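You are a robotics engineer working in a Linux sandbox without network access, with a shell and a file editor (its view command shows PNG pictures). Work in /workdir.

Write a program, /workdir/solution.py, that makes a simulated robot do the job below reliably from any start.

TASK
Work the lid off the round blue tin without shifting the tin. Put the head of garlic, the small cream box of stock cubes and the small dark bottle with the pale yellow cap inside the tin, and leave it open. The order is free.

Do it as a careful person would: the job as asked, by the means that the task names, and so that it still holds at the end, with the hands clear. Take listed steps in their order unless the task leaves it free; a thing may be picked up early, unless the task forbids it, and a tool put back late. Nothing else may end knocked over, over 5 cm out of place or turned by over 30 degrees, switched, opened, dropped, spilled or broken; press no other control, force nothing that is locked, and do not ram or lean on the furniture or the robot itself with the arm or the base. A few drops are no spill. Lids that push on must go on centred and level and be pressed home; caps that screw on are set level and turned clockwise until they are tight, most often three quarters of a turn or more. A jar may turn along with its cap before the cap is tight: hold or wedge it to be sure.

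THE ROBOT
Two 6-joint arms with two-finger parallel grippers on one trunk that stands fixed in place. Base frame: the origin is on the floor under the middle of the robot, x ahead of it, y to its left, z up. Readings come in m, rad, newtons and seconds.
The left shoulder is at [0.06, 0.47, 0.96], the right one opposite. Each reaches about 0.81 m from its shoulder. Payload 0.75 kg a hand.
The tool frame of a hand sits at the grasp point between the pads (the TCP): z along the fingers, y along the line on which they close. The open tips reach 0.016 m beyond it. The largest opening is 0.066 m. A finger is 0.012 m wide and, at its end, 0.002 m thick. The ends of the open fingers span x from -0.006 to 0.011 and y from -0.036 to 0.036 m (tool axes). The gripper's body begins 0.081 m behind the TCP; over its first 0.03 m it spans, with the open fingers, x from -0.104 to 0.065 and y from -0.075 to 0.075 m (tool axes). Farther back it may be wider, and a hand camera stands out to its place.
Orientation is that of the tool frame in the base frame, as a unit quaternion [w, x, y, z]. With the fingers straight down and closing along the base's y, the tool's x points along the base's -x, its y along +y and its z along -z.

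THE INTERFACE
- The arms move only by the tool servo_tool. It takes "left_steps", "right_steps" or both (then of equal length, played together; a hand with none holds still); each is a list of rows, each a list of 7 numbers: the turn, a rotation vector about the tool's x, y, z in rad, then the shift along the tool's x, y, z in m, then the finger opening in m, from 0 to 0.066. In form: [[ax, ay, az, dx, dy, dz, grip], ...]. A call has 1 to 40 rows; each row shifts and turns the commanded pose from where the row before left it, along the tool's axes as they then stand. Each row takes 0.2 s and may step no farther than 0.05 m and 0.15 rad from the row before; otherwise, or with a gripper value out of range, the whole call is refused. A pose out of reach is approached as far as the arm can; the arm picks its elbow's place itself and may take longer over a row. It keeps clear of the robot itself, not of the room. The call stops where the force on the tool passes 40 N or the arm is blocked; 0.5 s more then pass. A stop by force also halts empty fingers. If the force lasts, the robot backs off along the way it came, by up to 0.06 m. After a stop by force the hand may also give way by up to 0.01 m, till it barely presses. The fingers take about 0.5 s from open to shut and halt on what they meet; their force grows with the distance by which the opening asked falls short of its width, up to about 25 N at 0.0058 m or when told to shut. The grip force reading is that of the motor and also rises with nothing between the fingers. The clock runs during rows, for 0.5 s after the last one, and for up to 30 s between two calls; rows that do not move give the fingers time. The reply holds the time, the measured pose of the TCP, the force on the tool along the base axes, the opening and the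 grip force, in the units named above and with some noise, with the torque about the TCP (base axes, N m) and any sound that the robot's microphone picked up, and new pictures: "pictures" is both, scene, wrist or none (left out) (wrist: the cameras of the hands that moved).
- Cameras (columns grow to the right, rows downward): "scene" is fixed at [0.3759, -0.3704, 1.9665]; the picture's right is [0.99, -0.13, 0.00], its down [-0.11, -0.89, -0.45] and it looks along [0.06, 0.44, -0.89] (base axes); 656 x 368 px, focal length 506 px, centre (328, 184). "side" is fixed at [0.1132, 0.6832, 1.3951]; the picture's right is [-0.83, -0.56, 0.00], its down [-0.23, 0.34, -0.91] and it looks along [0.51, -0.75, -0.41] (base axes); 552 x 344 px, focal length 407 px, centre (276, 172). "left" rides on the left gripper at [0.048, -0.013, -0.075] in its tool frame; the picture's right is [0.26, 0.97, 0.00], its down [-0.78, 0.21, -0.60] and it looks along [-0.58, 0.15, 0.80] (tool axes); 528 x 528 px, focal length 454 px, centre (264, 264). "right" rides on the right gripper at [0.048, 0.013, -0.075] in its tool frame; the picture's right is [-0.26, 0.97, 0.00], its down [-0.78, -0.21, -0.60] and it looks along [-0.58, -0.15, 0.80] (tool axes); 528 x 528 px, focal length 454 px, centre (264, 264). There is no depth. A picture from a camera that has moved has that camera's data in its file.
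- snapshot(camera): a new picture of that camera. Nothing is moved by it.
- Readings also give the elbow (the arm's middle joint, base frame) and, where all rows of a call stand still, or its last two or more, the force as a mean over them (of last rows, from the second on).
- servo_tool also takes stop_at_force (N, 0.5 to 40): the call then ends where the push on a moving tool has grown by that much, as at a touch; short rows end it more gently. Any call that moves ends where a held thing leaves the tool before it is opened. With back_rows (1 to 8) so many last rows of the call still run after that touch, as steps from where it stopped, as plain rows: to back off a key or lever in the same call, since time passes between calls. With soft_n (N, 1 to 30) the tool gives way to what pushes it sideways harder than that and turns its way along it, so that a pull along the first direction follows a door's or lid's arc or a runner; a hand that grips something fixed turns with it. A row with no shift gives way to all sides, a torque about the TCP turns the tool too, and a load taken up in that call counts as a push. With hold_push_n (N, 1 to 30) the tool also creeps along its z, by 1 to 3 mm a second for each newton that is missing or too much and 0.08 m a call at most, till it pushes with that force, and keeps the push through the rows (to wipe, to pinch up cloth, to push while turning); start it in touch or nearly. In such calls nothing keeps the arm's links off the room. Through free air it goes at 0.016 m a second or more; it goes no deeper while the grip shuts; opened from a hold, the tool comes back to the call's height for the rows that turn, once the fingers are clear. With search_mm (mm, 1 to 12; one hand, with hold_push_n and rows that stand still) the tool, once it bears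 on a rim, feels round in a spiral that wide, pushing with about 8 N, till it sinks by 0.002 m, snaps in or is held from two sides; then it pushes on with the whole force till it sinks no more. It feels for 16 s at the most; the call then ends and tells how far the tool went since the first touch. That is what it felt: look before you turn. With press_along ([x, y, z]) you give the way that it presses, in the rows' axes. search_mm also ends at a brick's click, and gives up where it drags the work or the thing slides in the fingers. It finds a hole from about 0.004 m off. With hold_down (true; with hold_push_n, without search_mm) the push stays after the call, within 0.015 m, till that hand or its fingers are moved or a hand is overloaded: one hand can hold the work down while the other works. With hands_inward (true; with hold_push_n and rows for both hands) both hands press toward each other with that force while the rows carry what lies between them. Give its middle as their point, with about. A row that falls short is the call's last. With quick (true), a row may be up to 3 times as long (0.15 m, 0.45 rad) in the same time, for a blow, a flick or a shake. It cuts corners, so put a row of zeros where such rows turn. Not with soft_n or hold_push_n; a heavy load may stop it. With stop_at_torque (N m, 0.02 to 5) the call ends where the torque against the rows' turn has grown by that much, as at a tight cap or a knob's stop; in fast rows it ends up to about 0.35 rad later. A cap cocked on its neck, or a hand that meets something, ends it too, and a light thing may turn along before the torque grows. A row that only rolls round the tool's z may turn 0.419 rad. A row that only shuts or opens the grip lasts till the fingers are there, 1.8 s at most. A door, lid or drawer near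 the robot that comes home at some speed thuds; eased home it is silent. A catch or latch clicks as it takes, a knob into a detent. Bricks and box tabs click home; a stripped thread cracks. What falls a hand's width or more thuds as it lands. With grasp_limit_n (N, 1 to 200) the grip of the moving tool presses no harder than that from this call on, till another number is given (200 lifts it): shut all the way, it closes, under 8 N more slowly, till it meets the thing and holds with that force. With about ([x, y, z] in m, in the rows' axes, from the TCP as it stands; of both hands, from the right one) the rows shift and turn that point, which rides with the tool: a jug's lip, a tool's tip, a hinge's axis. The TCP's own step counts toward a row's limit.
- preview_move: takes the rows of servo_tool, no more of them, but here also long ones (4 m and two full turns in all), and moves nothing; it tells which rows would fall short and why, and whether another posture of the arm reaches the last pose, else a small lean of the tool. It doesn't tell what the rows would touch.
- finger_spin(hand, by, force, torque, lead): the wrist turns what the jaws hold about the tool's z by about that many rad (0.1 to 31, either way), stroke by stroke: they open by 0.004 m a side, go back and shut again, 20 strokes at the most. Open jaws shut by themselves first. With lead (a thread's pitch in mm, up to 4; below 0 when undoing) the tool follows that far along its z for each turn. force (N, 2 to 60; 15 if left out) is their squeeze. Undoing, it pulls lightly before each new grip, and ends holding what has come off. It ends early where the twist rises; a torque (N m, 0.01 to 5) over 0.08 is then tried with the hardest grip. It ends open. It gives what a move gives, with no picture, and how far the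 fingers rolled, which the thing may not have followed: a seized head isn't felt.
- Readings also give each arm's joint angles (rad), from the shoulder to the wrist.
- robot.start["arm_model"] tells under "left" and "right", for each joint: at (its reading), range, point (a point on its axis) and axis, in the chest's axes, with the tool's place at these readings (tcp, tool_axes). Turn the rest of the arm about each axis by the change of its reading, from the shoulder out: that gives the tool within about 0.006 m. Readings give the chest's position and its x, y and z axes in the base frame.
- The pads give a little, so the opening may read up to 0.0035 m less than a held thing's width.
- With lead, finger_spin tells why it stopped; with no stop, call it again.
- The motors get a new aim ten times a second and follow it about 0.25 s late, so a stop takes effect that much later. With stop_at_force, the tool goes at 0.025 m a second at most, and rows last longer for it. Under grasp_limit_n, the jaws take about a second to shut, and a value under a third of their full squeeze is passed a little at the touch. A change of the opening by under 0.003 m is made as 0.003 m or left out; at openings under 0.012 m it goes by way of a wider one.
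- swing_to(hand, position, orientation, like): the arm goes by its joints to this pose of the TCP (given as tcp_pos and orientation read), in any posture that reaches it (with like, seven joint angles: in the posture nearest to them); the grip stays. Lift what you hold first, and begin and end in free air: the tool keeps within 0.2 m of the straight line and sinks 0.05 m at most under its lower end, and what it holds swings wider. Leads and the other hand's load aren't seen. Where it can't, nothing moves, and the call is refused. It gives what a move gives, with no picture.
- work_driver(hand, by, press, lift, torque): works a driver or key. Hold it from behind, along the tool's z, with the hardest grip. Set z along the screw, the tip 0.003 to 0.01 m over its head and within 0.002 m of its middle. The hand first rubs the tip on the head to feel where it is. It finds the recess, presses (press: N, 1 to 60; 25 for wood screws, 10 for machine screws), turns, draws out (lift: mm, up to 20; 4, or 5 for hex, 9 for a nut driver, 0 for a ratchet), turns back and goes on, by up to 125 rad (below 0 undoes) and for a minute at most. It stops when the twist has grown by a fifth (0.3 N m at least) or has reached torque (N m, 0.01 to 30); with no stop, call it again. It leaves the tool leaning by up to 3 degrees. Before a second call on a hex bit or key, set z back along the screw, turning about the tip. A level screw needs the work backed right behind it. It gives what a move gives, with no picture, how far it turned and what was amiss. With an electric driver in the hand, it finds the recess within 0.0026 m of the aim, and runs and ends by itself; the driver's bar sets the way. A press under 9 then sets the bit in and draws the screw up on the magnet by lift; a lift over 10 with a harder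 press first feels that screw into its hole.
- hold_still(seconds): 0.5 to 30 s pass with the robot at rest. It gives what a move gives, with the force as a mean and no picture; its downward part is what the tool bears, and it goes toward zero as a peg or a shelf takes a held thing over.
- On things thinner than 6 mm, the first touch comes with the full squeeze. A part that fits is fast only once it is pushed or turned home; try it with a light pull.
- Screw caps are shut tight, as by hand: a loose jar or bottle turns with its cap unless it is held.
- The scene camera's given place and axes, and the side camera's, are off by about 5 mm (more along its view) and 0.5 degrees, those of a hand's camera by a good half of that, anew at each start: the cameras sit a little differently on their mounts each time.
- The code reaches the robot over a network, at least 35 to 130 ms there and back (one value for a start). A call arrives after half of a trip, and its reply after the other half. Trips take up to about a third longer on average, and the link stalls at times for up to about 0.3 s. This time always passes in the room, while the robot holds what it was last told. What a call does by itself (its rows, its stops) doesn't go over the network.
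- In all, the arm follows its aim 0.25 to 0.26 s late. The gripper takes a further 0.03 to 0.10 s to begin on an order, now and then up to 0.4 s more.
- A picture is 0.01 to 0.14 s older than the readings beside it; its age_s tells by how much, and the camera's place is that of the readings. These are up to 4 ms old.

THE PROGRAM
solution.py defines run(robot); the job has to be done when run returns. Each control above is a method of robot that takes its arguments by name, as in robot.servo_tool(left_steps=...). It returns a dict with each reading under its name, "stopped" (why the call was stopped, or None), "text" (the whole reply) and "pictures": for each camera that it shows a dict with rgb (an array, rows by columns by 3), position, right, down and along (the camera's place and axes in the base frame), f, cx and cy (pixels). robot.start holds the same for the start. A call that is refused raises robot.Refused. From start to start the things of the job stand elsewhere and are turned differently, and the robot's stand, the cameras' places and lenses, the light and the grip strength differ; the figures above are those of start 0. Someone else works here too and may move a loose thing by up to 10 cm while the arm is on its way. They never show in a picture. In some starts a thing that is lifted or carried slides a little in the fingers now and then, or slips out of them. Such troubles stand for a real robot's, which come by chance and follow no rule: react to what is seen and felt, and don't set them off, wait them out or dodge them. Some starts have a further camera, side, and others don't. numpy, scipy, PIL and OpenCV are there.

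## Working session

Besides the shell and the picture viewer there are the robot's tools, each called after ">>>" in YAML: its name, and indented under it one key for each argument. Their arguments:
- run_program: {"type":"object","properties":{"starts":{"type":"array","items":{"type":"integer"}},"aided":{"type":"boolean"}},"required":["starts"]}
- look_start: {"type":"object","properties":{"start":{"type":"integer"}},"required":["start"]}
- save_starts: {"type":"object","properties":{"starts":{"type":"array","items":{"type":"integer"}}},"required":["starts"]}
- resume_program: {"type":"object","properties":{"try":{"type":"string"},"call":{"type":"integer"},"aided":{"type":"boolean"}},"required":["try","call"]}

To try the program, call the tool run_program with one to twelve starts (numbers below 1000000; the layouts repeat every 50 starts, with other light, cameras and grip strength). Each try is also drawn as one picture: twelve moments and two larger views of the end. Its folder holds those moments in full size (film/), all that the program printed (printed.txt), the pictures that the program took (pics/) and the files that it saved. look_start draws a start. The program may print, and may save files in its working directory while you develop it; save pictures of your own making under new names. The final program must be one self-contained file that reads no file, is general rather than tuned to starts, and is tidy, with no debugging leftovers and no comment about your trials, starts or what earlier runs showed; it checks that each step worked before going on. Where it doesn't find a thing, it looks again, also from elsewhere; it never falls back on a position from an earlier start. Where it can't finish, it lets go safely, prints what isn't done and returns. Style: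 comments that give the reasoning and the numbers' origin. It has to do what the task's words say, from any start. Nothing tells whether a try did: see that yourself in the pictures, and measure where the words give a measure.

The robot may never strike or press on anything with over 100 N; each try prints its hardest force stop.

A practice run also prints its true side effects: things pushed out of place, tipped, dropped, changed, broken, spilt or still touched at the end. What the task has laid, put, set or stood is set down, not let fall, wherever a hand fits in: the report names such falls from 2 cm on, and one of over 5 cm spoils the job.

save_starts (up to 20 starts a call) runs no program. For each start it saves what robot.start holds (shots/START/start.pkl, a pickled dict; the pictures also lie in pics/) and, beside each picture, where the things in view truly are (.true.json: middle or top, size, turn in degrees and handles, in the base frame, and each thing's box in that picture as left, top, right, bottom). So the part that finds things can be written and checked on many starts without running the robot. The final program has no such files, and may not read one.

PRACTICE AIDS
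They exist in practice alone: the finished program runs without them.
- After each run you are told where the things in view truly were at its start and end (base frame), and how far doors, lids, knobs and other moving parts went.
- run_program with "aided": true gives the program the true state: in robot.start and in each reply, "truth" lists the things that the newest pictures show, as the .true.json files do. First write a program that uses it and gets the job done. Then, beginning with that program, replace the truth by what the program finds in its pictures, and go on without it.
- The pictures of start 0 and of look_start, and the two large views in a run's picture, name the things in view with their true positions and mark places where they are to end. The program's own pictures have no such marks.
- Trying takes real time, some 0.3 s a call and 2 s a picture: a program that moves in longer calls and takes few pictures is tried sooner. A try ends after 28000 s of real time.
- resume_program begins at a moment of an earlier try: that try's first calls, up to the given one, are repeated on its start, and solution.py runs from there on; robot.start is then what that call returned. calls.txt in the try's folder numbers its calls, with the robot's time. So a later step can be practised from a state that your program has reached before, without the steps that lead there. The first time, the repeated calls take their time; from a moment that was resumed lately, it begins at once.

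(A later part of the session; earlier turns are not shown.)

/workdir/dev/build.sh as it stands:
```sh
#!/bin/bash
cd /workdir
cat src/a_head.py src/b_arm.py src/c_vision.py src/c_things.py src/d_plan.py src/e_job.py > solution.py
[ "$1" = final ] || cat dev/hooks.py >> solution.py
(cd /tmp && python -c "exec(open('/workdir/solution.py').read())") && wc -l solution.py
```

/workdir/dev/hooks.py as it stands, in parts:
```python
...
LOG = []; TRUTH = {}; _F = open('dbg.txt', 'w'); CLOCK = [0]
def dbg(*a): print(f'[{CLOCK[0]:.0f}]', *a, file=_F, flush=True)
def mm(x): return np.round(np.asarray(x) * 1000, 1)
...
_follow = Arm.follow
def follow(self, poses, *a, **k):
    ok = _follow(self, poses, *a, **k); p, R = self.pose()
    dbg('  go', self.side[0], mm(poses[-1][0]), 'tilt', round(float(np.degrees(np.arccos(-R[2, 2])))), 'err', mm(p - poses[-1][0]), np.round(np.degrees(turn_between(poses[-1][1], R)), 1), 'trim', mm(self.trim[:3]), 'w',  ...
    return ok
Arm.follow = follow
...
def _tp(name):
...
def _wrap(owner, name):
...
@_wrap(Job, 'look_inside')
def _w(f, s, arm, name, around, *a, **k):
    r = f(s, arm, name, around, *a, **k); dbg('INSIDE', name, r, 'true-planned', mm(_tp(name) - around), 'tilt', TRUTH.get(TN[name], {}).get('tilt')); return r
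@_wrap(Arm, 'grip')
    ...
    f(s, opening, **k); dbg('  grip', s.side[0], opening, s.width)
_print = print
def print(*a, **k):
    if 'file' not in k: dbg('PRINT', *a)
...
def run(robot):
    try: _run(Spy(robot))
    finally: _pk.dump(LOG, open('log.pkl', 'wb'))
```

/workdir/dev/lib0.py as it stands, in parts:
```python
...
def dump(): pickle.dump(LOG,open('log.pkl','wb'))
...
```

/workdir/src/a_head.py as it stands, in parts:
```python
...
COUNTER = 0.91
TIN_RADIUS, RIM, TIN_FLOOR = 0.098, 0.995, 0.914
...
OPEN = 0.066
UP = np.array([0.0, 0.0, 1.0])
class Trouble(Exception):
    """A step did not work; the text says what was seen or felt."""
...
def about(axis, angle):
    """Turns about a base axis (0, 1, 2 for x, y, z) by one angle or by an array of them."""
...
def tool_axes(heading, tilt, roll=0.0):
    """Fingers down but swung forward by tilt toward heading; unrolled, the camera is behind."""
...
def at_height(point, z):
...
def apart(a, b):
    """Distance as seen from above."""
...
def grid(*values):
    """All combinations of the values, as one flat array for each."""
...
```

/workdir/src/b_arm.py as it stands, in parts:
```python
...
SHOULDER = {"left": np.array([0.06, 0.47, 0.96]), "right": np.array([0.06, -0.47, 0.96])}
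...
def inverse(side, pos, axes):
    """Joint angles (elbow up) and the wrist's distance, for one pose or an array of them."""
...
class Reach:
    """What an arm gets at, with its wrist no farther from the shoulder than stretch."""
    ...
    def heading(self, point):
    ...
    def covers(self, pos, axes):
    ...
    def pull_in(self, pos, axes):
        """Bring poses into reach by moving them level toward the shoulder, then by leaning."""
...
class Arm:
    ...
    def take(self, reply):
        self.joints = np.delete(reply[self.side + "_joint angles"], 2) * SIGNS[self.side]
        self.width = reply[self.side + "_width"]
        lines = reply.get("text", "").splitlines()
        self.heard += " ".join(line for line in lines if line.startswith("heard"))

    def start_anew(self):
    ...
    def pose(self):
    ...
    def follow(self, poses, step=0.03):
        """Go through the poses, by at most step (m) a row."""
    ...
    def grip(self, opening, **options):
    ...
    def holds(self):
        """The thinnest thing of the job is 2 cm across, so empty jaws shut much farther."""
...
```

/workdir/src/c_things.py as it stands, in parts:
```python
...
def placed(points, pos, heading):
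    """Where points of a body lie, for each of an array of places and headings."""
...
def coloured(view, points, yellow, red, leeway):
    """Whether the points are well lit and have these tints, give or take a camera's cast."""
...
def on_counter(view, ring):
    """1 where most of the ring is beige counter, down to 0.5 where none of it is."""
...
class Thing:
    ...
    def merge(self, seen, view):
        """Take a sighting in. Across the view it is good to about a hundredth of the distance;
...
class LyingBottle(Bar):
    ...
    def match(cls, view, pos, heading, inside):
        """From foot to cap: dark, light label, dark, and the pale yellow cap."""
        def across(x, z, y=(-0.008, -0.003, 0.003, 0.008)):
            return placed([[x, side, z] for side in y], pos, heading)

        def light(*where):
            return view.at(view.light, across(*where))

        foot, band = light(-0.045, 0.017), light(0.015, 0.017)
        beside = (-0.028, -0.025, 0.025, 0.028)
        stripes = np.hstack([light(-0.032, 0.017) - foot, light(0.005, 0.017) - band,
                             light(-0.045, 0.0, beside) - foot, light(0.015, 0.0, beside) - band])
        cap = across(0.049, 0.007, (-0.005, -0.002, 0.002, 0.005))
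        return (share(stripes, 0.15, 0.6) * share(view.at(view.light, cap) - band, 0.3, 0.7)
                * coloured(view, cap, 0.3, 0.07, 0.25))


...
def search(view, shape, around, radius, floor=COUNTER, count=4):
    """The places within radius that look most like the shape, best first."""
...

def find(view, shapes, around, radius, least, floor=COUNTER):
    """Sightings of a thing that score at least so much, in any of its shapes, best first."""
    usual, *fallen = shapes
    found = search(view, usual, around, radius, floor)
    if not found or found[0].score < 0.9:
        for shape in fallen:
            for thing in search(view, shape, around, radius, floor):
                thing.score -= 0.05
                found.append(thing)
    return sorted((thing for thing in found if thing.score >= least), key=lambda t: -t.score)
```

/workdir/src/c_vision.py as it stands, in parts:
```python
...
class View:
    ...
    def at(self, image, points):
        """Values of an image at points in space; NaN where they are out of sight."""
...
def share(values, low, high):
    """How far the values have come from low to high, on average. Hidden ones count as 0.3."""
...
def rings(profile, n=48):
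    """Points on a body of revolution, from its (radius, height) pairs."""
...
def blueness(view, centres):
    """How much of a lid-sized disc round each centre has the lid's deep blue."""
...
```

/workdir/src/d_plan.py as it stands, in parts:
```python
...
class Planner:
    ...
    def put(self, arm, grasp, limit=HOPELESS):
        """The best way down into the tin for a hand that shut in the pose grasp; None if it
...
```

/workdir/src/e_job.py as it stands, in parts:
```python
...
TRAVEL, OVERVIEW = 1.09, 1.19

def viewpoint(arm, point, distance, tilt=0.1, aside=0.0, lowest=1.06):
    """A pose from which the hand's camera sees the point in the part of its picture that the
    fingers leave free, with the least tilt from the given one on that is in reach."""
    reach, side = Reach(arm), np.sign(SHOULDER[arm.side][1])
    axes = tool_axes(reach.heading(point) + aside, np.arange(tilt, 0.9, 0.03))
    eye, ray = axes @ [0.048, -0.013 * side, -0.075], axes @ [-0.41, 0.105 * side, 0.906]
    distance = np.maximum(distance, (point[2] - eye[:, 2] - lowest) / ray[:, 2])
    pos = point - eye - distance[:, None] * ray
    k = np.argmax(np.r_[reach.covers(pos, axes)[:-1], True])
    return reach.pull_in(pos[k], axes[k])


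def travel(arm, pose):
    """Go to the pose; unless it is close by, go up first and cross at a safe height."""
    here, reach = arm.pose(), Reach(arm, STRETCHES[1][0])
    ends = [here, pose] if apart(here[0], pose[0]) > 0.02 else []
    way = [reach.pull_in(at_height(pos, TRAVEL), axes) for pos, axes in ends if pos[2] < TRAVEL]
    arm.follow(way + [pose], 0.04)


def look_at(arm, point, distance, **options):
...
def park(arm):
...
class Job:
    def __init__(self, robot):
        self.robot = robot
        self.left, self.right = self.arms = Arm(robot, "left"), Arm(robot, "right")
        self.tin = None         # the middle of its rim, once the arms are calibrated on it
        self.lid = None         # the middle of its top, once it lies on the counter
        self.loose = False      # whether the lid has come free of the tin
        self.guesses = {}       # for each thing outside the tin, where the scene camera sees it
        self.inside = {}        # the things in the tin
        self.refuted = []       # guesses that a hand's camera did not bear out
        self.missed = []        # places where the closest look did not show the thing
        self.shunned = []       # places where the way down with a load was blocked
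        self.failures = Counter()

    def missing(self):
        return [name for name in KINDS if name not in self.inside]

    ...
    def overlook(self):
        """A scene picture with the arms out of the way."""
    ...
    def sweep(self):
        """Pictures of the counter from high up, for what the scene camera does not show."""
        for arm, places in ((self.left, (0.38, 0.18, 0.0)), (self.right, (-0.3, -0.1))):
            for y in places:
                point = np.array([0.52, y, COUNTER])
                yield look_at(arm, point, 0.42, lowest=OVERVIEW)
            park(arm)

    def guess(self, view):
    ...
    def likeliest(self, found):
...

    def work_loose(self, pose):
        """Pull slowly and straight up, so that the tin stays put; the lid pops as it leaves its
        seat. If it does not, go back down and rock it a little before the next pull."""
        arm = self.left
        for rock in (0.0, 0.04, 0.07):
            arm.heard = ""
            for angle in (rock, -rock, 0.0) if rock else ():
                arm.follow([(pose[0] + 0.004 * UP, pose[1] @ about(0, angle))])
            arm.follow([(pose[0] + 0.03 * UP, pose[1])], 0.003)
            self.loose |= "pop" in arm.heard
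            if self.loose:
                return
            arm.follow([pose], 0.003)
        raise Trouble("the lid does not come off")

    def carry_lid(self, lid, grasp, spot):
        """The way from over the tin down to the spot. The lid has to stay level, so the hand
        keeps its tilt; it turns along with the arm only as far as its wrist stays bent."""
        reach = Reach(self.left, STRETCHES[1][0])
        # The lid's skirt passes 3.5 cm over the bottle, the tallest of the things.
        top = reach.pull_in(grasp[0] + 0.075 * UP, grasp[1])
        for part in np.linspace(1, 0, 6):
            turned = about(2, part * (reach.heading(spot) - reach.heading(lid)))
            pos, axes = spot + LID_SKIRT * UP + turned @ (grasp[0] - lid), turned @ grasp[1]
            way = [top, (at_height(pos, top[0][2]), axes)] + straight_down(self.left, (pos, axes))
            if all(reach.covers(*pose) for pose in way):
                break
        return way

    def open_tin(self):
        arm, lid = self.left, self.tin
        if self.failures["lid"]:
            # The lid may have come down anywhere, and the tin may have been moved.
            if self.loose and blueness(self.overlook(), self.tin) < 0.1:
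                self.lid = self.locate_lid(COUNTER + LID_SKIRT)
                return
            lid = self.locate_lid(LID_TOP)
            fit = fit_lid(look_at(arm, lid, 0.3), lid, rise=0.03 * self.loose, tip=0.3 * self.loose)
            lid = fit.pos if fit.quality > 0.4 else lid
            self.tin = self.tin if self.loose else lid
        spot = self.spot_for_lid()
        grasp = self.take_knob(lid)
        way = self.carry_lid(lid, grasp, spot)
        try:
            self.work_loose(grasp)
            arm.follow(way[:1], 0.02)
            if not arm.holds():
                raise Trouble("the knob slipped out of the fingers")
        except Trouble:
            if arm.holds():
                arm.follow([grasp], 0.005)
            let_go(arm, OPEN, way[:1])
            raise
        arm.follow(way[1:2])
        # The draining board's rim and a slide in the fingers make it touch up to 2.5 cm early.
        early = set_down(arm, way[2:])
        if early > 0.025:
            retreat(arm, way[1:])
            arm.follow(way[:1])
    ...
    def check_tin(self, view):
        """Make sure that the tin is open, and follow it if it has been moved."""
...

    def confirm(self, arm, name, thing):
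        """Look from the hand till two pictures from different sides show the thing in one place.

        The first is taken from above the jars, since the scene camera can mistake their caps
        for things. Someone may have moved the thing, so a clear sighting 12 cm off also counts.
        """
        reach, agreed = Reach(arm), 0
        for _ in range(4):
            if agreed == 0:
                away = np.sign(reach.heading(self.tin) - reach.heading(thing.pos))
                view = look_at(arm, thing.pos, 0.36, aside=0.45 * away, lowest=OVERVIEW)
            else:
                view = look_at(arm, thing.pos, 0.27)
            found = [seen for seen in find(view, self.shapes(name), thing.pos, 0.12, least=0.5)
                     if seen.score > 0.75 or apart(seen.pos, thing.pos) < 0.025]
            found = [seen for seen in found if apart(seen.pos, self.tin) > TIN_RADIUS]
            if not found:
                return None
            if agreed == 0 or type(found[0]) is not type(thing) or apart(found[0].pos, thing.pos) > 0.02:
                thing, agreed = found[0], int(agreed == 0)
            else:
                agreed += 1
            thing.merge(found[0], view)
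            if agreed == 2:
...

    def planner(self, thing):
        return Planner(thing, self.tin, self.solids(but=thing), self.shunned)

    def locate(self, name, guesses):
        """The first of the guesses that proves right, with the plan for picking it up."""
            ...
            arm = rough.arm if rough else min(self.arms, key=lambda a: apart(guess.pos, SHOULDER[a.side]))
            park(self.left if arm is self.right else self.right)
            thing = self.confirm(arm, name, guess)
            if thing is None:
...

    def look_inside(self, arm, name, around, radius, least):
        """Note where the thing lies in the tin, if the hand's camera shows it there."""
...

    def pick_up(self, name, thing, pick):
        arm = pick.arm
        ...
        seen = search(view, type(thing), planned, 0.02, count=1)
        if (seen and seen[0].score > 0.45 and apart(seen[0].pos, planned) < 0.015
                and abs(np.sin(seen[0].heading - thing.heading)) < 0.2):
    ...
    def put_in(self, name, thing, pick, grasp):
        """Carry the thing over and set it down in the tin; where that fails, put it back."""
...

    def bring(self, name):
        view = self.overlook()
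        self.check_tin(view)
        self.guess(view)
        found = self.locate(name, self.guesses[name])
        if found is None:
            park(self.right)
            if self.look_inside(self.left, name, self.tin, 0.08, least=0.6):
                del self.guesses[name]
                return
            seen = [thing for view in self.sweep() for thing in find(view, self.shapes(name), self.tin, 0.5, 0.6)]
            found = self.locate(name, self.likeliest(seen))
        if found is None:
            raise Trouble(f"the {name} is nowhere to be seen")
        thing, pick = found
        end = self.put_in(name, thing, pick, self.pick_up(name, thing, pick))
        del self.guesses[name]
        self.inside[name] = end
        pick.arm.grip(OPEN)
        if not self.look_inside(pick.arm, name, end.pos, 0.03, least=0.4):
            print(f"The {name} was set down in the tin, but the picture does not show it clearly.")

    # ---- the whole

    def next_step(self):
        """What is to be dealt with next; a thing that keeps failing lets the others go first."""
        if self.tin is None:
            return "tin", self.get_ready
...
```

```bash
cd /workdir; python - <<'EOF'
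p='/workdir/src/b_arm.py'; s=open(p).read()
s=s.replace('''        lines = reply.get("text", "").splitlines()
        self.heard += " ".join(line for line in lines if line.startswith("heard"))
''','''        lines = reply.get("text", "").splitlines()
        self.heard += "".join(line for line in lines if line.startswith("heard"))
''')
open(p,'w').write(s)

p='/workdir/src/c_things.py'; s=open(p).read()
a=s.index("def find(view")
s=s[:a]+'''def find(view, shapes, around, radius, least, floor=COUNTER):
    """Sightings that score at least so much. The first of the shapes is the likeliest one."""
    found = []
    for shape in shapes:
        for thing in search(view, shape, around, radius, floor):
            thing.score -= 0.15 * (shape is not shapes[0])
            found.append(thing)
    return sorted((thing for thing in found if thing.score >= least), key=lambda t: -t.score)


'''
s=s.replace('''        return (share(stripes, 0.15, 0.6) * share(view.at(view.light, cap) - band, 0.3, 0.7)
                * coloured(view, cap, 0.3, 0.07, 0.25))
''','''        score = (share(stripes, 0.15, 0.6) * share(view.at(view.light, cap) - band, 0.3, 0.7)
                 * coloured(view, cap, 0.3, 0.07, 0.25))
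        ring = placed(rings([(1.0, 0.0)], 14) * [0.075, 0.04, 0.0], pos, heading)
        return score if inside else score * on_counter(view, ring)
''')
open(p,'w').write(s)

p='/workdir/src/e_job.py'; s=open(p).read()
a=s.index("def viewpoint("); b=s.index("def travel(")
s=s[:a]+'''def viewpoint(arm, point, distance, tilt=0.1, aside=0.0, lowest=1.06):
    """A pose from which the hand's camera sees the point in the part of its picture that the
    fingers leave free. It is tilted more, or turned less aside, only as far as it takes to be
    in reach and in front of the trunk."""
    reach, side = Reach(arm), np.sign(SHOULDER[arm.side][1])
    part, tilt = grid(np.linspace(1, 0, 4), np.arange(tilt, 0.9, 0.03))
    axes = tool_axes(reach.heading(point) + part * aside, tilt)
    eye, ray = axes @ [0.048, -0.013 * side, -0.075], axes @ [-0.41, 0.105 * side, 0.906]
    distance = np.maximum(distance, (point[2] - eye[:, 2] - lowest) / ray[:, 2])
    pos = point - eye - distance[:, None] * ray
    cost = tilt - part + 10 * np.maximum(0.2 - pos[:, 0], 0)
    k = np.argmin(np.where(reach.covers(pos, axes), cost, 10 - tilt + part))
    return reach.pull_in(pos[k], axes[k])


'''+s[b:]
s=s.replace('''        self.loose = False      # whether the lid has come free of the tin
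''','')
s=s.replace('''        self.failures = Counter()
''','''        self.fallen = set()     # things that left the fingers over the tin
        self.failures = Counter()
''')
a=s.index("    def work_loose("); b=s.index("    def carry_lid(")
s=s[:a]+'''    def loose(self):
        """The lid pops as it leaves its seat, and snaps if it goes back into it."""
        return self.left.heard.rfind("pop") > self.left.heard.rfind("snap")

    def work_loose(self, pose):
        """Pull slowly and straight up, so that the tin stays put. If the lid does not come
        free, go back down and rock it a little before the next pull."""
        arm = self.left
        for rock in (0.0, 0.04, 0.07):
            for angle in (rock, -rock, 0.0) if rock else ():
                arm.follow([(pose[0] + 0.004 * UP, pose[1] @ about(0, angle))])
            arm.follow([(pose[0] + 0.03 * UP, pose[1])], 0.003)
            if self.loose():
                return
            arm.follow([pose], 0.003)
        raise Trouble("the lid does not come off")

'''+s[b:]
s=s.replace('''            if self.loose and blueness(self.overlook(), self.tin) < 0.1:''','''            loose = self.loose()
            if loose and blueness(self.overlook(), self.tin) < 0.1:''')
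s=s.replace("rise=0.03 * self.loose, tip=0.3 * self.loose","rise=0.03 * loose, tip=0.3 * loose").replace("self.tin if self.loose else lid","self.tin if loose else lid")

a=s.index("    def confirm("); b=s.index("    def planner(")
s=s[:a]+'''    def confirm(self, arm, guess):
        """Look from the hand till two pictures in a row show the thing in one place.

        The first is taken from above the jars, since the scene camera can mistake their caps
        for things, and from the side away from the tin, which gives the second a different
        line of sight. A clear sighting up to 12 cm off is the thing, moved by someone.
        """
        reach, thing, place = Reach(arm), None, guess.pos
        for _ in range(4):
            if thing is None:
                away = np.sign(reach.heading(self.tin) - reach.heading(place))
                view = look_at(arm, place, 0.36, aside=0.45 * away, lowest=OVERVIEW)
            else:
                view = look_at(arm, place, 0.27)
            found = [seen for seen in search(view, type(guess), place, 0.12)
                     if seen.score > (0.45 if apart(seen.pos, place) < 0.025 else 0.7)
                     and apart(seen.pos, self.tin) > TIN_RADIUS]
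            if not found:
                return None
            if thing is None:
                thing = found[0]
                thing.merge(found[0], view)
            elif apart(found[0].pos, thing.pos) < 0.02:
                thing.merge(found[0], view)
                return thing
            else:
                thing = None
            place = found[0].pos
        return None

'''+s[b:]
s=s.replace("self.confirm(arm, name, guess)","self.confirm(arm, guess)")
s=s.replace("    def locate(self, name, guesses):","    def locate(self, name, guesses):")

a=s.index("    def look_inside("); b=s.index("    def pick_up(")
s=s[:a]+'''    def look_inside(self, name, first, expected=None):
        """The thing as it lies in the tin, or None. The near wall hides part of the floor from
        either hand, so the other one looks too if need be."""
        others = [thing for other, thing in self.inside.items() if other != name]
        for arm in sorted(self.arms, key=lambda arm: arm is not first):
            park(self.other(arm))
            view = look_at(arm, at_height(self.tin, 0.96), 0.30, lowest=TRAVEL)
            shapes = [type(expected)] if expected else self.shapes(name)
            for seen in find(view, shapes, self.tin, 0.075, least=0.35, floor=TIN_FLOOR):
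                if ((seen.score > 0.55 or expected and apart(seen.pos, expected.pos) < 0.025)
                        and all(apart(seen.pos, thing.pos) > 0.03 for thing in others)):
                    return seen
        return None

'''+s[b:]
s=s.replace("            park(self.left if arm is self.right else self.right)\n","            park(self.other(arm))\n")
s=s.replace('''    def missing(self):''','''    def other(self, arm):
        return self.left if arm is self.right else self.right

    def missing(self):''')
s=s.replace("seen[0].score > 0.45 and apart(seen[0].pos, planned) < 0.015","seen[0].score > 0.3 and apart(seen[0].pos, planned) < 0.02")
s=s.replace('''            if not arm.holds():
                arm.grip(thing.release)
''','''            if not arm.holds():
                if apart(arm.pose()[0], self.tin) < TIN_RADIUS + 0.05:
                    self.fallen.add(name)
                arm.grip(thing.release)
''')
a=s.index("    def bring("); b=s.index("    # ---- the whole")
s=s[:a]+'''    def bring(self, name):
        view = self.overlook()
        self.check_tin(view)
        self.guess(view)
        found = self.locate(name, self.guesses[name])
        if found is None and name in self.fallen and (seen := self.look_inside(name, self.left)):
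            del self.guesses[name]
            self.inside[name] = seen
            return
        if found is None:
            seen = [thing for view in self.sweep()
                    for thing in find(view, self.shapes(name), self.tin, 0.5, least=0.5)]
            found = self.locate(name, self.likeliest(seen))
        if found is None:
            raise Trouble("it is nowhere to be seen")
        thing, pick = found
        end = self.put_in(name, thing, pick, self.pick_up(name, thing, pick))
        del self.guesses[name]
        self.inside[name] = end
        pick.arm.grip(OPEN)
        seen = self.look_inside(name, pick.arm, end)
        if seen:
            self.inside[name] = seen
        else:
            print(f"The {name} was set down in the tin, but the pictures do not show it clearly.")

'''+s[b:]
s=s.replace('''        for arm, places in ((self.left, (0.38, 0.18, 0.0)), (self.right, (-0.3, -0.1))):
            for y in places:''','''        for arm, places in ((self.left, (0.38, 0.18, 0.0)), (self.right, (-0.3, -0.1))):
            park(self.other(arm))
            for y in places:''').replace('''                yield look_at(arm, point, 0.42, lowest=OVERVIEW)
            park(arm)
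''','''                yield look_at(arm, point, 0.42, lowest=OVERVIEW)
''')
open(p,'w').write(s)

p='/workdir/dev/hooks.py'; s=open(p).read()
s=s.replace("    ok = _follow(self, poses, *a, **k); p, R = self.pose()\n","    ok = _follow(self, poses, *a, **k); p, R = self.pose()\n    if not len(poses): return\n")
s=s.replace('''def _w(f, s, arm, name, around, *a, **k):
    r = f(s, arm, name, around, *a, **k); dbg('INSIDE', name, r, 'true-planned', mm(_tp(name) - around),''','''def _w(f, s, name, arm, end=None):
    r = f(s, name, arm, end); dbg('INSIDE', name, r and round(float(r.score), 2), 'true-planned', end and mm(_tp(name) - end.pos),''')
s=s.replace("_print = print\n",'''MOVES = []
@_wrap(Arm, 'send')
def _w(f, s, rows, **k):
    q0 = s.joints.copy(); r = f(s, rows, **k)
    MOVES.append(dict(side=s.side, ok=r, q0=q0, q=s.joints.copy(), aim=inverse(s.side, *s.aim)[0], way=s.way.copy(), held=s.holds(), n=len(rows), clock=CLOCK[0], grip=not np.any(np.array(rows)[:, :6]))); return r
_print = print
''')
s=s.replace("_pk.dump(LOG, open('log.pkl', 'wb'))","_pk.dump(LOG, open('log.pkl', 'wb')); _pk.dump(MOVES, open('moves.pkl', 'wb'))")
open(p,'w').write(s)
EOF
dev/build.sh
```

```text
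1629 solution.py
```

>>> run_program:
  starts: [7,14,8,13,4,17]
  aided: true

```text
start 7: the program ran to its end; ended at 263 s after 184 calls; force stops 0; side effects: none; picture: runs/018_start7/film.png
truly, at the start (base frame, m): biscuit tin middle [0.44, 0.08, 0.952], turned -90.0 degrees; bottle of vanilla essence middle [0.626, 0.262, 0.965], turned -84.0 degrees; head of garlic middle [0.356, -0.215, 0.933], turned 6.0 degrees; box of stock cubes middle [0.405, 0.231, 0.935], turned 71.0 degrees; lid middle [0.44, 0.08, 0.998], turned -90.0 degrees; rice cooker lever middle [0.483, -0.312, 0.974], slid to -0.0 (shut 0.0, open 0.016); rice cooker lid middle [0.64, -0.29, 1.135], turned -90.0 degrees; rice cooker pot middle [0.64, -0.29, 1.033], turned -90.0 degrees; rice cooker middle [0.634, -0.291, 1.005], turned -82.0 degrees
truly, at the end (base frame, m): biscuit tin middle [0.441, 0.08, 0.952], turned -90.0 degrees; bottle of vanilla essence middle [0.5, 0.079, 0.969], turned -93.0 degrees; head of garlic middle [0.46, 0.022, 0.937], turned 3.0 degrees; box of stock cubes middle [0.425, 0.111, 0.939], turned 125.0 degrees; lid middle [0.498, 0.477, 0.929], turned -45.0 degrees; rice cooker lever middle [0.483, -0.312, 0.974], slid to -0.0 (shut 0.0, open 0.016); rice cooker lid middle [0.64, -0.29, 1.135], turned -90.0 degrees
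truly, parts that move: rice cooker lever slides from 0 (shut) to 16 (open) mm: -0 at the start, -0 to -0 on the way, -0 at the end; third counter drawer slides from 0 (shut) to 370 (open) mm: 0 at the start, 0 to 0 on the way, 0 at the end; fourth counter drawer slides from 0 (shut) to 370 (open) mm: 0 at the start, 0 to 0 on the way, 0 at the end
Trouble with the head of garlic: the head of garlic is no longer where it was seen.
Done.

start 14: the program ran to its end; ended at 302 s after 212 calls; force stops 0; side effects: none; picture: runs/018_start14/film.png
truly, at the start (base frame, m): biscuit tin middle [0.44, -0.02, 0.952], turned -90.0 degrees; bottle of vanilla essence middle [0.667, 0.101, 0.965], turned -84.0 degrees; head of garlic middle [0.382, -0.221, 0.933], turned -27.0 degrees; box of stock cubes middle [0.498, 0.196, 0.935], turned 147.0 degrees; rice cooker lever middle [0.483, -0.412, 0.974], slid to -0.0 (shut 0.0, open 0.016); rice cooker lid middle [0.64, -0.39, 1.135], turned -90.0 degrees; rice cooker pot middle [0.64, -0.39, 1.033], turned -90.0 degrees; rice cooker middle [0.634, -0.391, 1.005], turned -82.0 degrees
truly, at the end (base frame, m): biscuit tin middle [0.438, -0.022, 0.952], turned -90.0 degrees; bottle of vanilla essence middle [0.505, -0.029, 0.969], turned -92.0 degrees; head of garlic middle [0.408, -0.061, 0.937], turned -15.0 degrees; box of stock cubes middle [0.421, 0.005, 0.939], turned 126.0 degrees; rice cooker lever middle [0.483, -0.412, 0.974], slid to -0.0 (shut 0.0, open 0.016); lid middle [0.514, 0.455, 0.93], turned -39.0 degrees; rice cooker lid middle [0.64, -0.39, 1.135], turned -90.0 degrees; rice cooker pot middle [0.64, -0.39, 1.033], turned -90.0 degrees
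truly, parts that move: rice cooker lever slides from 0 (shut) to 16 (open) mm: -0 at the start, -0 to -0 on the way, -0 at the end; third counter drawer slides from 0 (shut) to 370 (open) mm: 0 at the start, 0 to 0 on the way, 0 at the end; second counter drawer slides from 0 (shut) to 370 (open) mm: 0 at the start, 0 to 0 on the way, 0 at the end; first counter drawer slides from 0 (shut) to 370 (open) mm: 0 at the start, 0 to 0 on the way, 0 at the end; fourth counter drawer slides from 0 (shut) to 370 (open) mm: 0 at the start, 0 to 0 on the way, 0 at the end
Trouble with the box of stock cubes: the left arm stopped: stopped in row 7 (left hand): the held thing left the tool.
Trouble with the small bottle: the fingers shut to 30 mm, not on the small bottle.
Done.

start 8: the program ran to its end; ended at 223 s after 165 calls; force stops 0; side effects: none; picture: runs/018_start8/film.png
truly, at the start (base frame, m): biscuit tin middle [0.54, -0.02, 0.952], turned -90.0 degrees; bottle of vanilla essence middle [0.724, 0.185, 0.965], turned -46.0 degrees; head of garlic middle [0.517, -0.21, 0.933], turned -176.0 degrees; box of stock cubes middle [0.583, 0.179, 0.935], turned 124.0 degrees; lid middle [0.54, -0.02, 0.998], turned -90.0 degrees
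truly, at the end (base frame, m): biscuit tin middle [0.54, -0.019, 0.952], turned -90.0 degrees; bottle of vanilla essence middle [0.59, -0.019, 0.969], turned -58.0 degrees; head of garlic middle [0.512, -0.056, 0.937], turned -141.0 degrees; box of stock cubes middle [0.517, 0.007, 0.939], turned 135.0 degrees; rice cooker lever middle [0.583, -0.412, 0.974], slid to -0.0 (shut 0.0, open 0.016); lid middle [0.607, 0.438, 0.93], turned -48.0 degrees
truly, parts that move: rice cooker lever slides from 0 (shut) to 16 (open) mm: -0 at the start, -0 to -0 on the way, -0 at the end; third counter drawer slides from 0 (shut) to 370 (open) mm: 0 at the start, 0 to 0 on the way, 0 at the end; second counter drawer slides from 0 (shut) to 370 (open) mm: 0 at the start, 0 to 0 on the way, 0 at the end; fourth counter drawer slides from 0 (shut) to 370 (open) mm: 0 at the start, 0 to 0 on the way, 0 at the end
Done.

start 13: the program ran to its end; ended at 254 s after 184 calls; force stops 0; side effects: none; picture: runs/018_start13/film.png
truly, at the start (base frame, m): biscuit tin middle [0.44, 0.08, 0.952], turned -90.0 degrees; bottle of vanilla essence middle [0.592, 0.202, 0.965], turned -84.0 degrees; head of garlic middle [0.427, -0.089, 0.933], turned 33.0 degrees; box of stock cubes middle [0.484, 0.234, 0.935], turned -73.0 degrees; lid middle [0.44, 0.08, 0.998], turned -90.0 degrees; rice cooker lever middle [0.483, -0.312, 0.974], slid to -0.0 (shut 0.0, open 0.016); rice cooker lid middle [0.64, -0.29, 1.135], turned -90.0 degrees; rice cooker pot middle [0.64, -0.29, 1.033], turned -90.0 degrees; rice cooker middle [0.634, -0.291, 1.005], turned -82.0 degrees
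truly, at the end (base frame, m): biscuit tin middle [0.439, 0.081, 0.952], turned -90.0 degrees; bottle of vanilla essence middle [0.502, 0.079, 0.969], turned -80.0 degrees; head of garlic middle [0.462, 0.03, 0.936], turned 90.0 degrees; box of stock cubes middle [0.429, 0.108, 0.939], turned -56.0 degrees; lid middle [0.505, 0.503, 0.93], turned -41.0 degrees; rice cooker lever middle [0.483, -0.312, 0.974], slid to -0.0 (shut 0.0, open 0.016); rice cooker lid middle [0.64, -0.29, 1.135], turned -90.0 degrees
truly, parts that move: rice cooker lever slides from 0 (shut) to 16 (open) mm: -0 at the start, -0 to -0 on the way, -0 at the end; third counter drawer slides from 0 (shut) to 370 (open) mm: 0 at the start, 0 to 0 on the way, 0 at the end; fourth counter drawer slides from 0 (shut) to 370 (open) mm: 0 at the start, 0 to 0 on the way, 0 at the end
Trouble with the head of garlic: the fingers shut to 28 mm, not on the head of garlic.
Done.

start 4: the program ran to its end; ended at 223 s after 168 calls; force stops 0; side effects: none; picture: runs/018_start4/film.png
truly, at the start (base frame, m): biscuit tin middle [0.44, 0.08, 0.952], turned -90.0 degrees; bottle of vanilla essence middle [0.613, 0.181, 0.965], turned -39.0 degrees; head of garlic middle [0.379, -0.168, 0.933], turned 16.0 degrees; box of stock cubes middle [0.436, 0.269, 0.935], turned 126.0 degrees; lid middle [0.44, 0.08, 0.998], turned -90.0 degrees; rice cooker lever middle [0.483, -0.312, 0.974], slid to -0.0 (shut 0.0, open 0.016); rice cooker lid middle [0.64, -0.29, 1.135], turned -90.0 degrees; rice cooker pot middle [0.64, -0.29, 1.033], turned -90.0 degrees; rice cooker middle [0.634, -0.291, 1.005], turned -82.0 degrees
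truly, at the end (base frame, m): biscuit tin middle [0.439, 0.08, 0.952], turned -90.0 degrees; bottle of vanilla essence middle [0.495, 0.094, 0.969], turned -42.0 degrees; head of garlic middle [0.456, 0.039, 0.937], turned 5.0 degrees; box of stock cubes middle [0.423, 0.121, 0.939], turned 114.0 degrees; lid middle [0.507, 0.511, 0.93], turned -39.0 degrees; rice cooker lever middle [0.483, -0.312, 0.974], slid to -0.0 (shut 0.0, open 0.016); rice cooker lid middle [0.64, -0.29, 1.135], turned -90.0 degrees
truly, parts that move: rice cooker lever slides from 0 (shut) to 16 (open) mm: -0 at the start, -0 to -0 on the way, -0 at the end; third counter drawer slides from 0 (shut) to 370 (open) mm: 0 at the start, 0 to 0 on the way, 0 at the end; fourth counter drawer slides from 0 (shut) to 370 (open) mm: 0 at the start, 0 to 0 on the way, 0 at the end
Done.

start 17: the program ran to its end; ended at 233 s after 171 calls; force stops 0; side effects: none; picture: runs/018_start17/film.png
truly, at the start (base frame, m): biscuit tin middle [0.44, -0.02, 0.952], turned -90.0 degrees; bottle of vanilla essence middle [0.61, 0.023, 0.965], turned 176.0 degrees; head of garlic middle [0.466, -0.165, 0.933], turned -116.0 degrees; box of stock cubes middle [0.531, 0.217, 0.935], turned -1.0 degrees; lid middle [0.44, -0.02, 0.998], turned -90.0 degrees
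truly, at the end (base frame, m): biscuit tin middle [0.441, -0.02, 0.952], turned -90.0 degrees; bottle of vanilla essence middle [0.493, -0.021, 0.969], turned -176.0 degrees; head of garlic middle [0.42, -0.058, 0.937], turned -94.0 degrees; box of stock cubes middle [0.427, 0.011, 0.939], turned -63.0 degrees; rice cooker lever middle [0.483, -0.412, 0.974], slid to -0.0 (shut 0.0, open 0.016); lid middle [0.506, 0.458, 0.93], turned -40.0 degrees; rice cooker lid middle [0.64, -0.39, 1.135], turned -90.0 degrees; rice cooker pot middle [0.64, -0.39, 1.033], turned -90.0 degrees; rice cooker middle [0.634, -0.391, 1.005], turned -82.0 degrees
truly, parts that move: rice cooker lever slides from 0 (shut) to 16 (open) mm: -0 at the start, -0 to -0 on the way, -0 at the end
Done.
```

```bash
cd /workdir; awk '/PICK small/{f=1} f{print} /PUT small/{exit}' runs/018_start14/dbg.txt | cut -c1-150 | head -42; echo; awk '/PICK head/{f=1} f{print} /PUT head/{exit}' runs/018_start13/dbg.txt | cut -c1-150 | head -36
```

```text
[226] PICK small bottle left cost 0.0 gap 71.8 open 48.0 err [-4.2  7.4  0. ]
[229]   go l [ 618.1  144.  1051. ] tilt 52 err [-0.2  3.   3.6] [-0.7 -0.3  0.2] trim [-0.2 -1.8 -6.6] w 0.066
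[230]   go l [ 618.1  144.  1051. ] tilt 52 err [0.4 0.1 2.7] [-0.1  0.1  0. ] trim [-0.3  1.4 -2.9] w 0.066
[231]   go l [ 618.1  144.  1051. ] tilt 51 err [-0.6 -0.8 -3.6] [ 0.3 -0.1 -0.1] trim [ 0.1  1.5 -0.2] w 0.066
[231]   see 34 Bottle 0.02 [(0.66, [-3.6, 8.1])]
[233]   grip l 0.048 0.0484
[235]   go l [ 675.5  111.3 1013.8] tilt 51 err [-1.8 -0.2 -1.5] [0.  0.1 0. ] trim [ 0.1  1.5 -0.2] w 0.0484
[236]   go l [ 675.5  111.3 1013.8] tilt 52 err [1.5 1.  2.4] [ 0.  -0.   0.2] trim [-1.7  1.4 -1.7] w 0.0484
[237]   go l [ 675.5  111.3 1013.8] tilt 51 err [ 0.2  0.5 -9.4] [ 0.5  0.4 -0.4] trim [-0.2  2.3  0.7] w 0.0484
[238]   grip l 0.0 0.0295
[239]   go l [ 675.6  111.6 1005.6] tilt 52 err [ 0.7 -0.4 -0. ] [-0.2 -0.5 -0.1] trim [-0.2  2.3  0.7] w 0.0295
[241]   grip l 0.048 0.0484
[243]   go l [ 618.3  144.6 1051. ] tilt 52 err [ 0.4  0.1 -3.3] [ 0.2 -0.1 -0.4] trim [-0.2  2.3  0.7] w 0.0484
[243] PRINT Trouble with the small bottle: the fingers shut to 30 mm, not on the small bottle.
[247]   go l [ 270.  520. 1170.] tilt 9 err [-2.5  1.2 -1.4] [-0.9 -0.4 -0.5] trim [-0.2  2.3  0.7] w 0.0484
[248]   grip l 0.066 0.066
[248]   tin 35 1.0 [ 0.1 -1.5  0. ] blue 0.0
[248]   see 35 Bottle 0.5 [(1.0, [4.0, -2.3]), (0.23, [-276.7, -78.5]), (0.2, [47.7, -213.7])]
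[248]   see 35 LyingBottle 0.5 [(0.71, [16.3, -23.6]), (0.7, [-120.4, -544.2]), (0.64, [93.3, 75.8])]
[254]   go l [ 515.8  295.9 1190. ] tilt 27 err [-0.8  0.4 -2.1] [-0.3 -0.1 -0.2] trim [-0.2  2.3  0.7] w 0.066
[254]   see 36 Bottle 0.12 [(0.75, [-4.5, 9.0]), (0.35, [48.3, 18.3]), (0.26, [87.0, 67.8])]
[256]   go l [ 557.2  163.8 1093. ] tilt 25 err [ 1.1 -1.2 -1.1] [ 0.  -0.5 -0.4] trim [-0.2  2.3  0.7] w 0.066
[256]   see 37 Bottle 0.12 [(1.0, [-5.6, 7.3]), (0.27, [59.5, 59.7]), (0.25, [9.8, -35.0])]
[256] PICK small bottle left cost 0.0 gap 72.2 open 48.0 err [-4.4  7.3  0. ]
[259]   go l [ 617.9  144.8 1051. ] tilt 52 err [-0.8 -1.3 -4.4] [ 0.1 -0.1 -0.3] trim [-0.2  2.3  0.7] w 0.066
[260]   go l [ 617.9  144.8 1051. ] tilt 51 err [ 0.8  0.9 -0.6] [0.1 0.1 0.1] trim [-1.   1.1 -3.8] w 0.066
[260]   see 38 Bottle 0.02 [(0.56, [-13.4, 13.9])]
[261]   grip l 0.048 0.048
[263]   go l [ 672.8  114.3 1013.8] tilt 52 err [2.3 2.2 4.5] [-0.3 -0.2  0.3] trim [-1.   1.1 -3.8] w 0.048
[264]   go l [ 672.8  114.3 1013.8] tilt 51 err [-0.6 -1.1 -2. ] [0.1 0.3 0. ] trim [1.2 3.3 0.8] w 0.048
[266]   grip l 0.0 0.0253
[266] GOT small bottle err [-6.8 11.   0. ] w 0.0253
[268]   go l [ 638.7  134.1 1125.8] tilt 51 err [-1.5 -3.1 -4.1] [ 0.3  0.4 -0.5] trim [1.2 3.3 0.8] w 0.0213
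[270]   go l [ 508.3  -18.3 1124.3] tilt 51 err [-2.7 -3.7 -4.2] [ 0.5  0.2 -0.3] trim [1.2 3.3 0.8] w 0.0213
[272]   go l [ 508.3  -18.3 1124.3] tilt 51 err [ 1.6  0.3 -2.6] [0.3 0.1 0.2] trim [-1.5 -0.4 -3.4] w 0.0213
[273]   go l [ 508.3  -18.3 1124.3] tilt 52 err [-0.6  0.7  1.3] [-0.2 -0.2 -0.3] trim [ 0.2 -0.3 -5.9] w 0.0213
[273]   tin 40 0.79 [ 1.  -0.4  0. ] blue 0.0
[274]   go l [ 508.3  -18.3 1124.3] tilt 52 err [-0.8  0.9  1.1] [-0.2 -0.1 -0.2] trim [ 0.2 -0.3 -5.9] w 0.0213
[275]   go l [ 508.3  -18.3 1101.3] tilt 52 err [-1.1  0.8  0.4] [ 0.1 -0.1 -0.4] trim [ 0.2 -0.3 -5.9] w 0.0213
[276]   go l [ 508.3  -18.3 1076.3] tilt 52 err [-1.2  0.7 -4.5] [ 0.2 -0.  -0.5] trim [ 0.2 -0.3 -5.9] w 0.0213
[278]   go l [ 508.3  -18.3 1056.3] tilt 52 err [-0.7  1.3 -1.7] [ 0.2 -0.1 -0.3] trim [ 0.2 -0.3 -5.9] w 0.0213
[279]   go l [ 508.3  -18.3 1052.3] tilt 52 err [-0.9 -0.5  3.7] [-0.3 -0.4 -0.4] trim [ 0.2 -0.3 -5.9] w 0.0213

[134] PICK head of garlic left cost 1.2 gap 10.9 open 66.0 err [-2.9  0.4 -0. ]
[139]   go l [347.9 -82.  963.6] tilt 60 err [-0.1 -3.2 -4.1] [ 0.2 -0.7 -0.8] trim [ 1.6  2.4 -7.9] w 0.066
[140]   go l [347.9 -82.  963.6] tilt 58 err [ 0.1  2.5 -3.9] [1.1 0.4 0.2] trim [  1.5  -0.8 -12.1] w 0.066
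[141]   go l [347.9 -82.  963.6] tilt 59 err [1.2 0.1 3.2] [ 0.5 -0.   0.2] trim [  1.6   1.6 -16.1] w 0.066
[141]   see 22 Garlic 0.02 [(0.74, [54.3, 4.7])]
[142]   grip l 0.066 0.066
[144]   go l [414.2 -83.5 935.3] tilt 59 err [ 2.6 -0.   7.4] [ 0.3 -0.4  0.2] trim [  1.6   1.6 -16.1] w 0.066
[145]   go l [414.2 -83.5 935.3] tilt 59 err [ 0.5  0.7 -6.1] [ 0.4  0.4 -0.2] trim [ 4.3  1.5 -8.6] w 0.066
[146]   go l [414.2 -83.5 935.3] tilt 59 err [-0.3  0.2  4.7] [ 0.2 -0.3  0.5] trim [  4.8   2.2 -14.7] w 0.066
[149]   grip l 0.0 0.0275
[150]   go l [413.  -84.8 946.4] tilt 60 err [-1.1 -0.5  2.9] [-0.2 -0.  -0. ] trim [  4.8   2.2 -14.7] w 0.0275
[151]   grip l 0.066 0.0656
[153]   go l [344.1 -76.9 963.6] tilt 59 err [-2.8 -2.5  3.2] [ 0.1 -0.3  0.4] trim [  4.8   2.2 -14.7] w 0.0656
[153] PRINT Trouble with the head of garlic: the fingers shut to 28 mm, not on the head of garlic.
[158]   go l [ 270.  520. 1170.] tilt 8 err [-6.2 -0.7 16. ] [-1.6  0.2  0.4] trim [  4.8   2.2 -14.7] w 0.0656
[158]   tin 23 0.94 [-1.2  2.8  0. ] blue 0.0
[158]   see 23 Garlic 0.5 [(0.99, [-3.4, 2.4]), (0.64, [402.9, 344.6]), (0.55, [-120.7, 133.2])]
[158]   see 23 Bottle 0.5 [(1.0, [-1.5, 0.8]), (0.44, [-373.5, 262.6]), (0.27, [-142.3, -133.3])]
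[164]   go l [ 188.8   46.8 1190. ] tilt 18 err [-6.7 -5.4  2.6] [ 0.1 -0.7  0.6] trim [  4.8   2.2 -14.7] w 0.0656
[164]   see 24 Garlic 0.12 [(0.58, [0.5, -2.6]), (0.27, [-92.5, -41.6]), (0.24, [-92.0, 15.7])]
[166]   go l [ 306.8   -1.1 1081.8] tilt 15 err [-4.8 -3.4 12.8] [-0.7 -0.6  0.3] trim [  4.8   2.2 -14.7] w 0.0656
[166]   see 25 Garlic 0.12 [(0.84, [0.6, -2.6]), (0.22, [-59.1, 16.8]), (0.19, [64.2, 46.6])]
[166] PICK head of garlic left cost 0.9 gap 12.1 open 66.0 err [ 0.6 -2.6  1. ]
[170]   go l [314.4 -65.1 985.7] tilt 40 err [-2.6 -2.6  5.3] [-0.1 -0.1 -0. ] trim [  4.8   2.2 -14.7] w 0.0656
[171]   go l [314.4 -65.1 985.7] tilt 40 err [1.9 0.6 0.4] [ 0.1 -0.   0.5] trim [ 2.2 -0.5 -9.3] w 0.0656
[172]   go l [314.4 -65.1 985.7] tilt 40 err [ 0.1  0.9 -0.6] [-0.1 -0.2 -0.3] trim [ 4.2  0.2 -8.9] w 0.0656
[172]   see 26 Garlic 0.02 [(0.72, [11.7, -6.1])]
[173]   grip l 0.066 0.0656
[175]   go l [370.7 -83.6 936.1] tilt 40 err [-0.5  1.1 -2.2] [-0.1 -0.  -0.3] trim [ 4.2  0.2 -8.9] w 0.0656
[177]   grip l 0.0 0.0425
[177] GOT head of garlic err [ 2.1 -3.9  1. ] w 0.0425
[179]   go l [ 365.   -68.  1048.1] tilt 40 err [-0.7 -1.3 -2. ] [ 0.2  0.  -0.3] trim [ 4.2  0.2 -8.9] w 0.0425
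[182]   go l [ 451.2   27.4 1048.8] tilt 25 err [-1.3  0.6  0.8] [-0.3  0.1 -0.2] trim [ 4.2  0.2 -8.9] w 0.0425
[182]   tin 28 0.76 [-1.5  3.7  0. ] blue 0.0
[183]   go l [ 451.2   27.4 1048.8] tilt 24 err [-1.1  1.5 -0.9] [0.1 0.2 0. ] trim [ 4.2  0.2 -8.9] w 0.0425
[184]   go l [ 451.2   27.4 1025.8] tilt 23 err [-1.1  2.8  0.1] [-0.1  0.  -0. ] trim [ 4.2  0.2 -8.9] w 0.0425
```

```bash
cd /workdir; ls; ls src dev runs | head -120; cat dev/build.sh; wc -l src/*.py
```

```text
dbg.txt
dev
pics
runs
shots
solution.py
src
start0
dev:
aided_old.py
build.sh
cal.pkl
d2.py
data.py
det.py
ds.py
hooks.py
layouts.json
lib0.py
m1.png
m2.png
m3.png
mkset.py
ml.py
mont.py
mp.py
old
set.pkl
t1.py
t10.py
t11.py
t12.py
t13.py
t14.py
t15.py
t16.py
t17.py
t18.py
t19.py
t2.py
t20.py
t21.py
t22.py
t3.py
t4.py
t5.py
t6.py
t7.py
t8.py
t9.py
tinfits.pkl
vis.py
x_lid.py

runs:
002_start1
003_start1
004_start0
005_start3
006_start0
006_start1
006_start2
007_start11
007_start14
007_start17
007_start18
007_start5
007_start7
007_start8
008_start1
008_start17
008_start8
009_start0
009_start2
009_start3
009_start4
010_start0
010_start10
010_start5
011_start0
011_start10
011_start4
012_start1
012_start11
012_start12
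012_start14
012_start17
012_start2
012_start3
012_start6
012_start7
012_start9
015_start0
016_start1
016_start2
017_start0
017_start11
017_start12
017_start14
017_start2
017_start3
017_start7
017_start8
018_start13
018_start14
018_start17
018_start4
018_start7
018_start8

src:
a_head.py
b_arm.py
c_things.py
c_vision.py
d_plan.py
e_job.py
#!/bin/bash
cd /workdir
cat src/a_head.py src/b_arm.py src/c_vision.py src/c_things.py src/d_plan.py src/e_job.py > solution.py
[ "$1" = final ] || cat dev/hooks.py >> solution.py
(cd /tmp && python -c "exec(open('/workdir/solution.py').read())") && wc -l solution.py
   73 src/a_head.py
  239 src/b_arm.py
  284 src/c_things.py
  266 src/c_vision.py
  178 src/d_plan.py
  488 src/e_job.py
 1528 total
```

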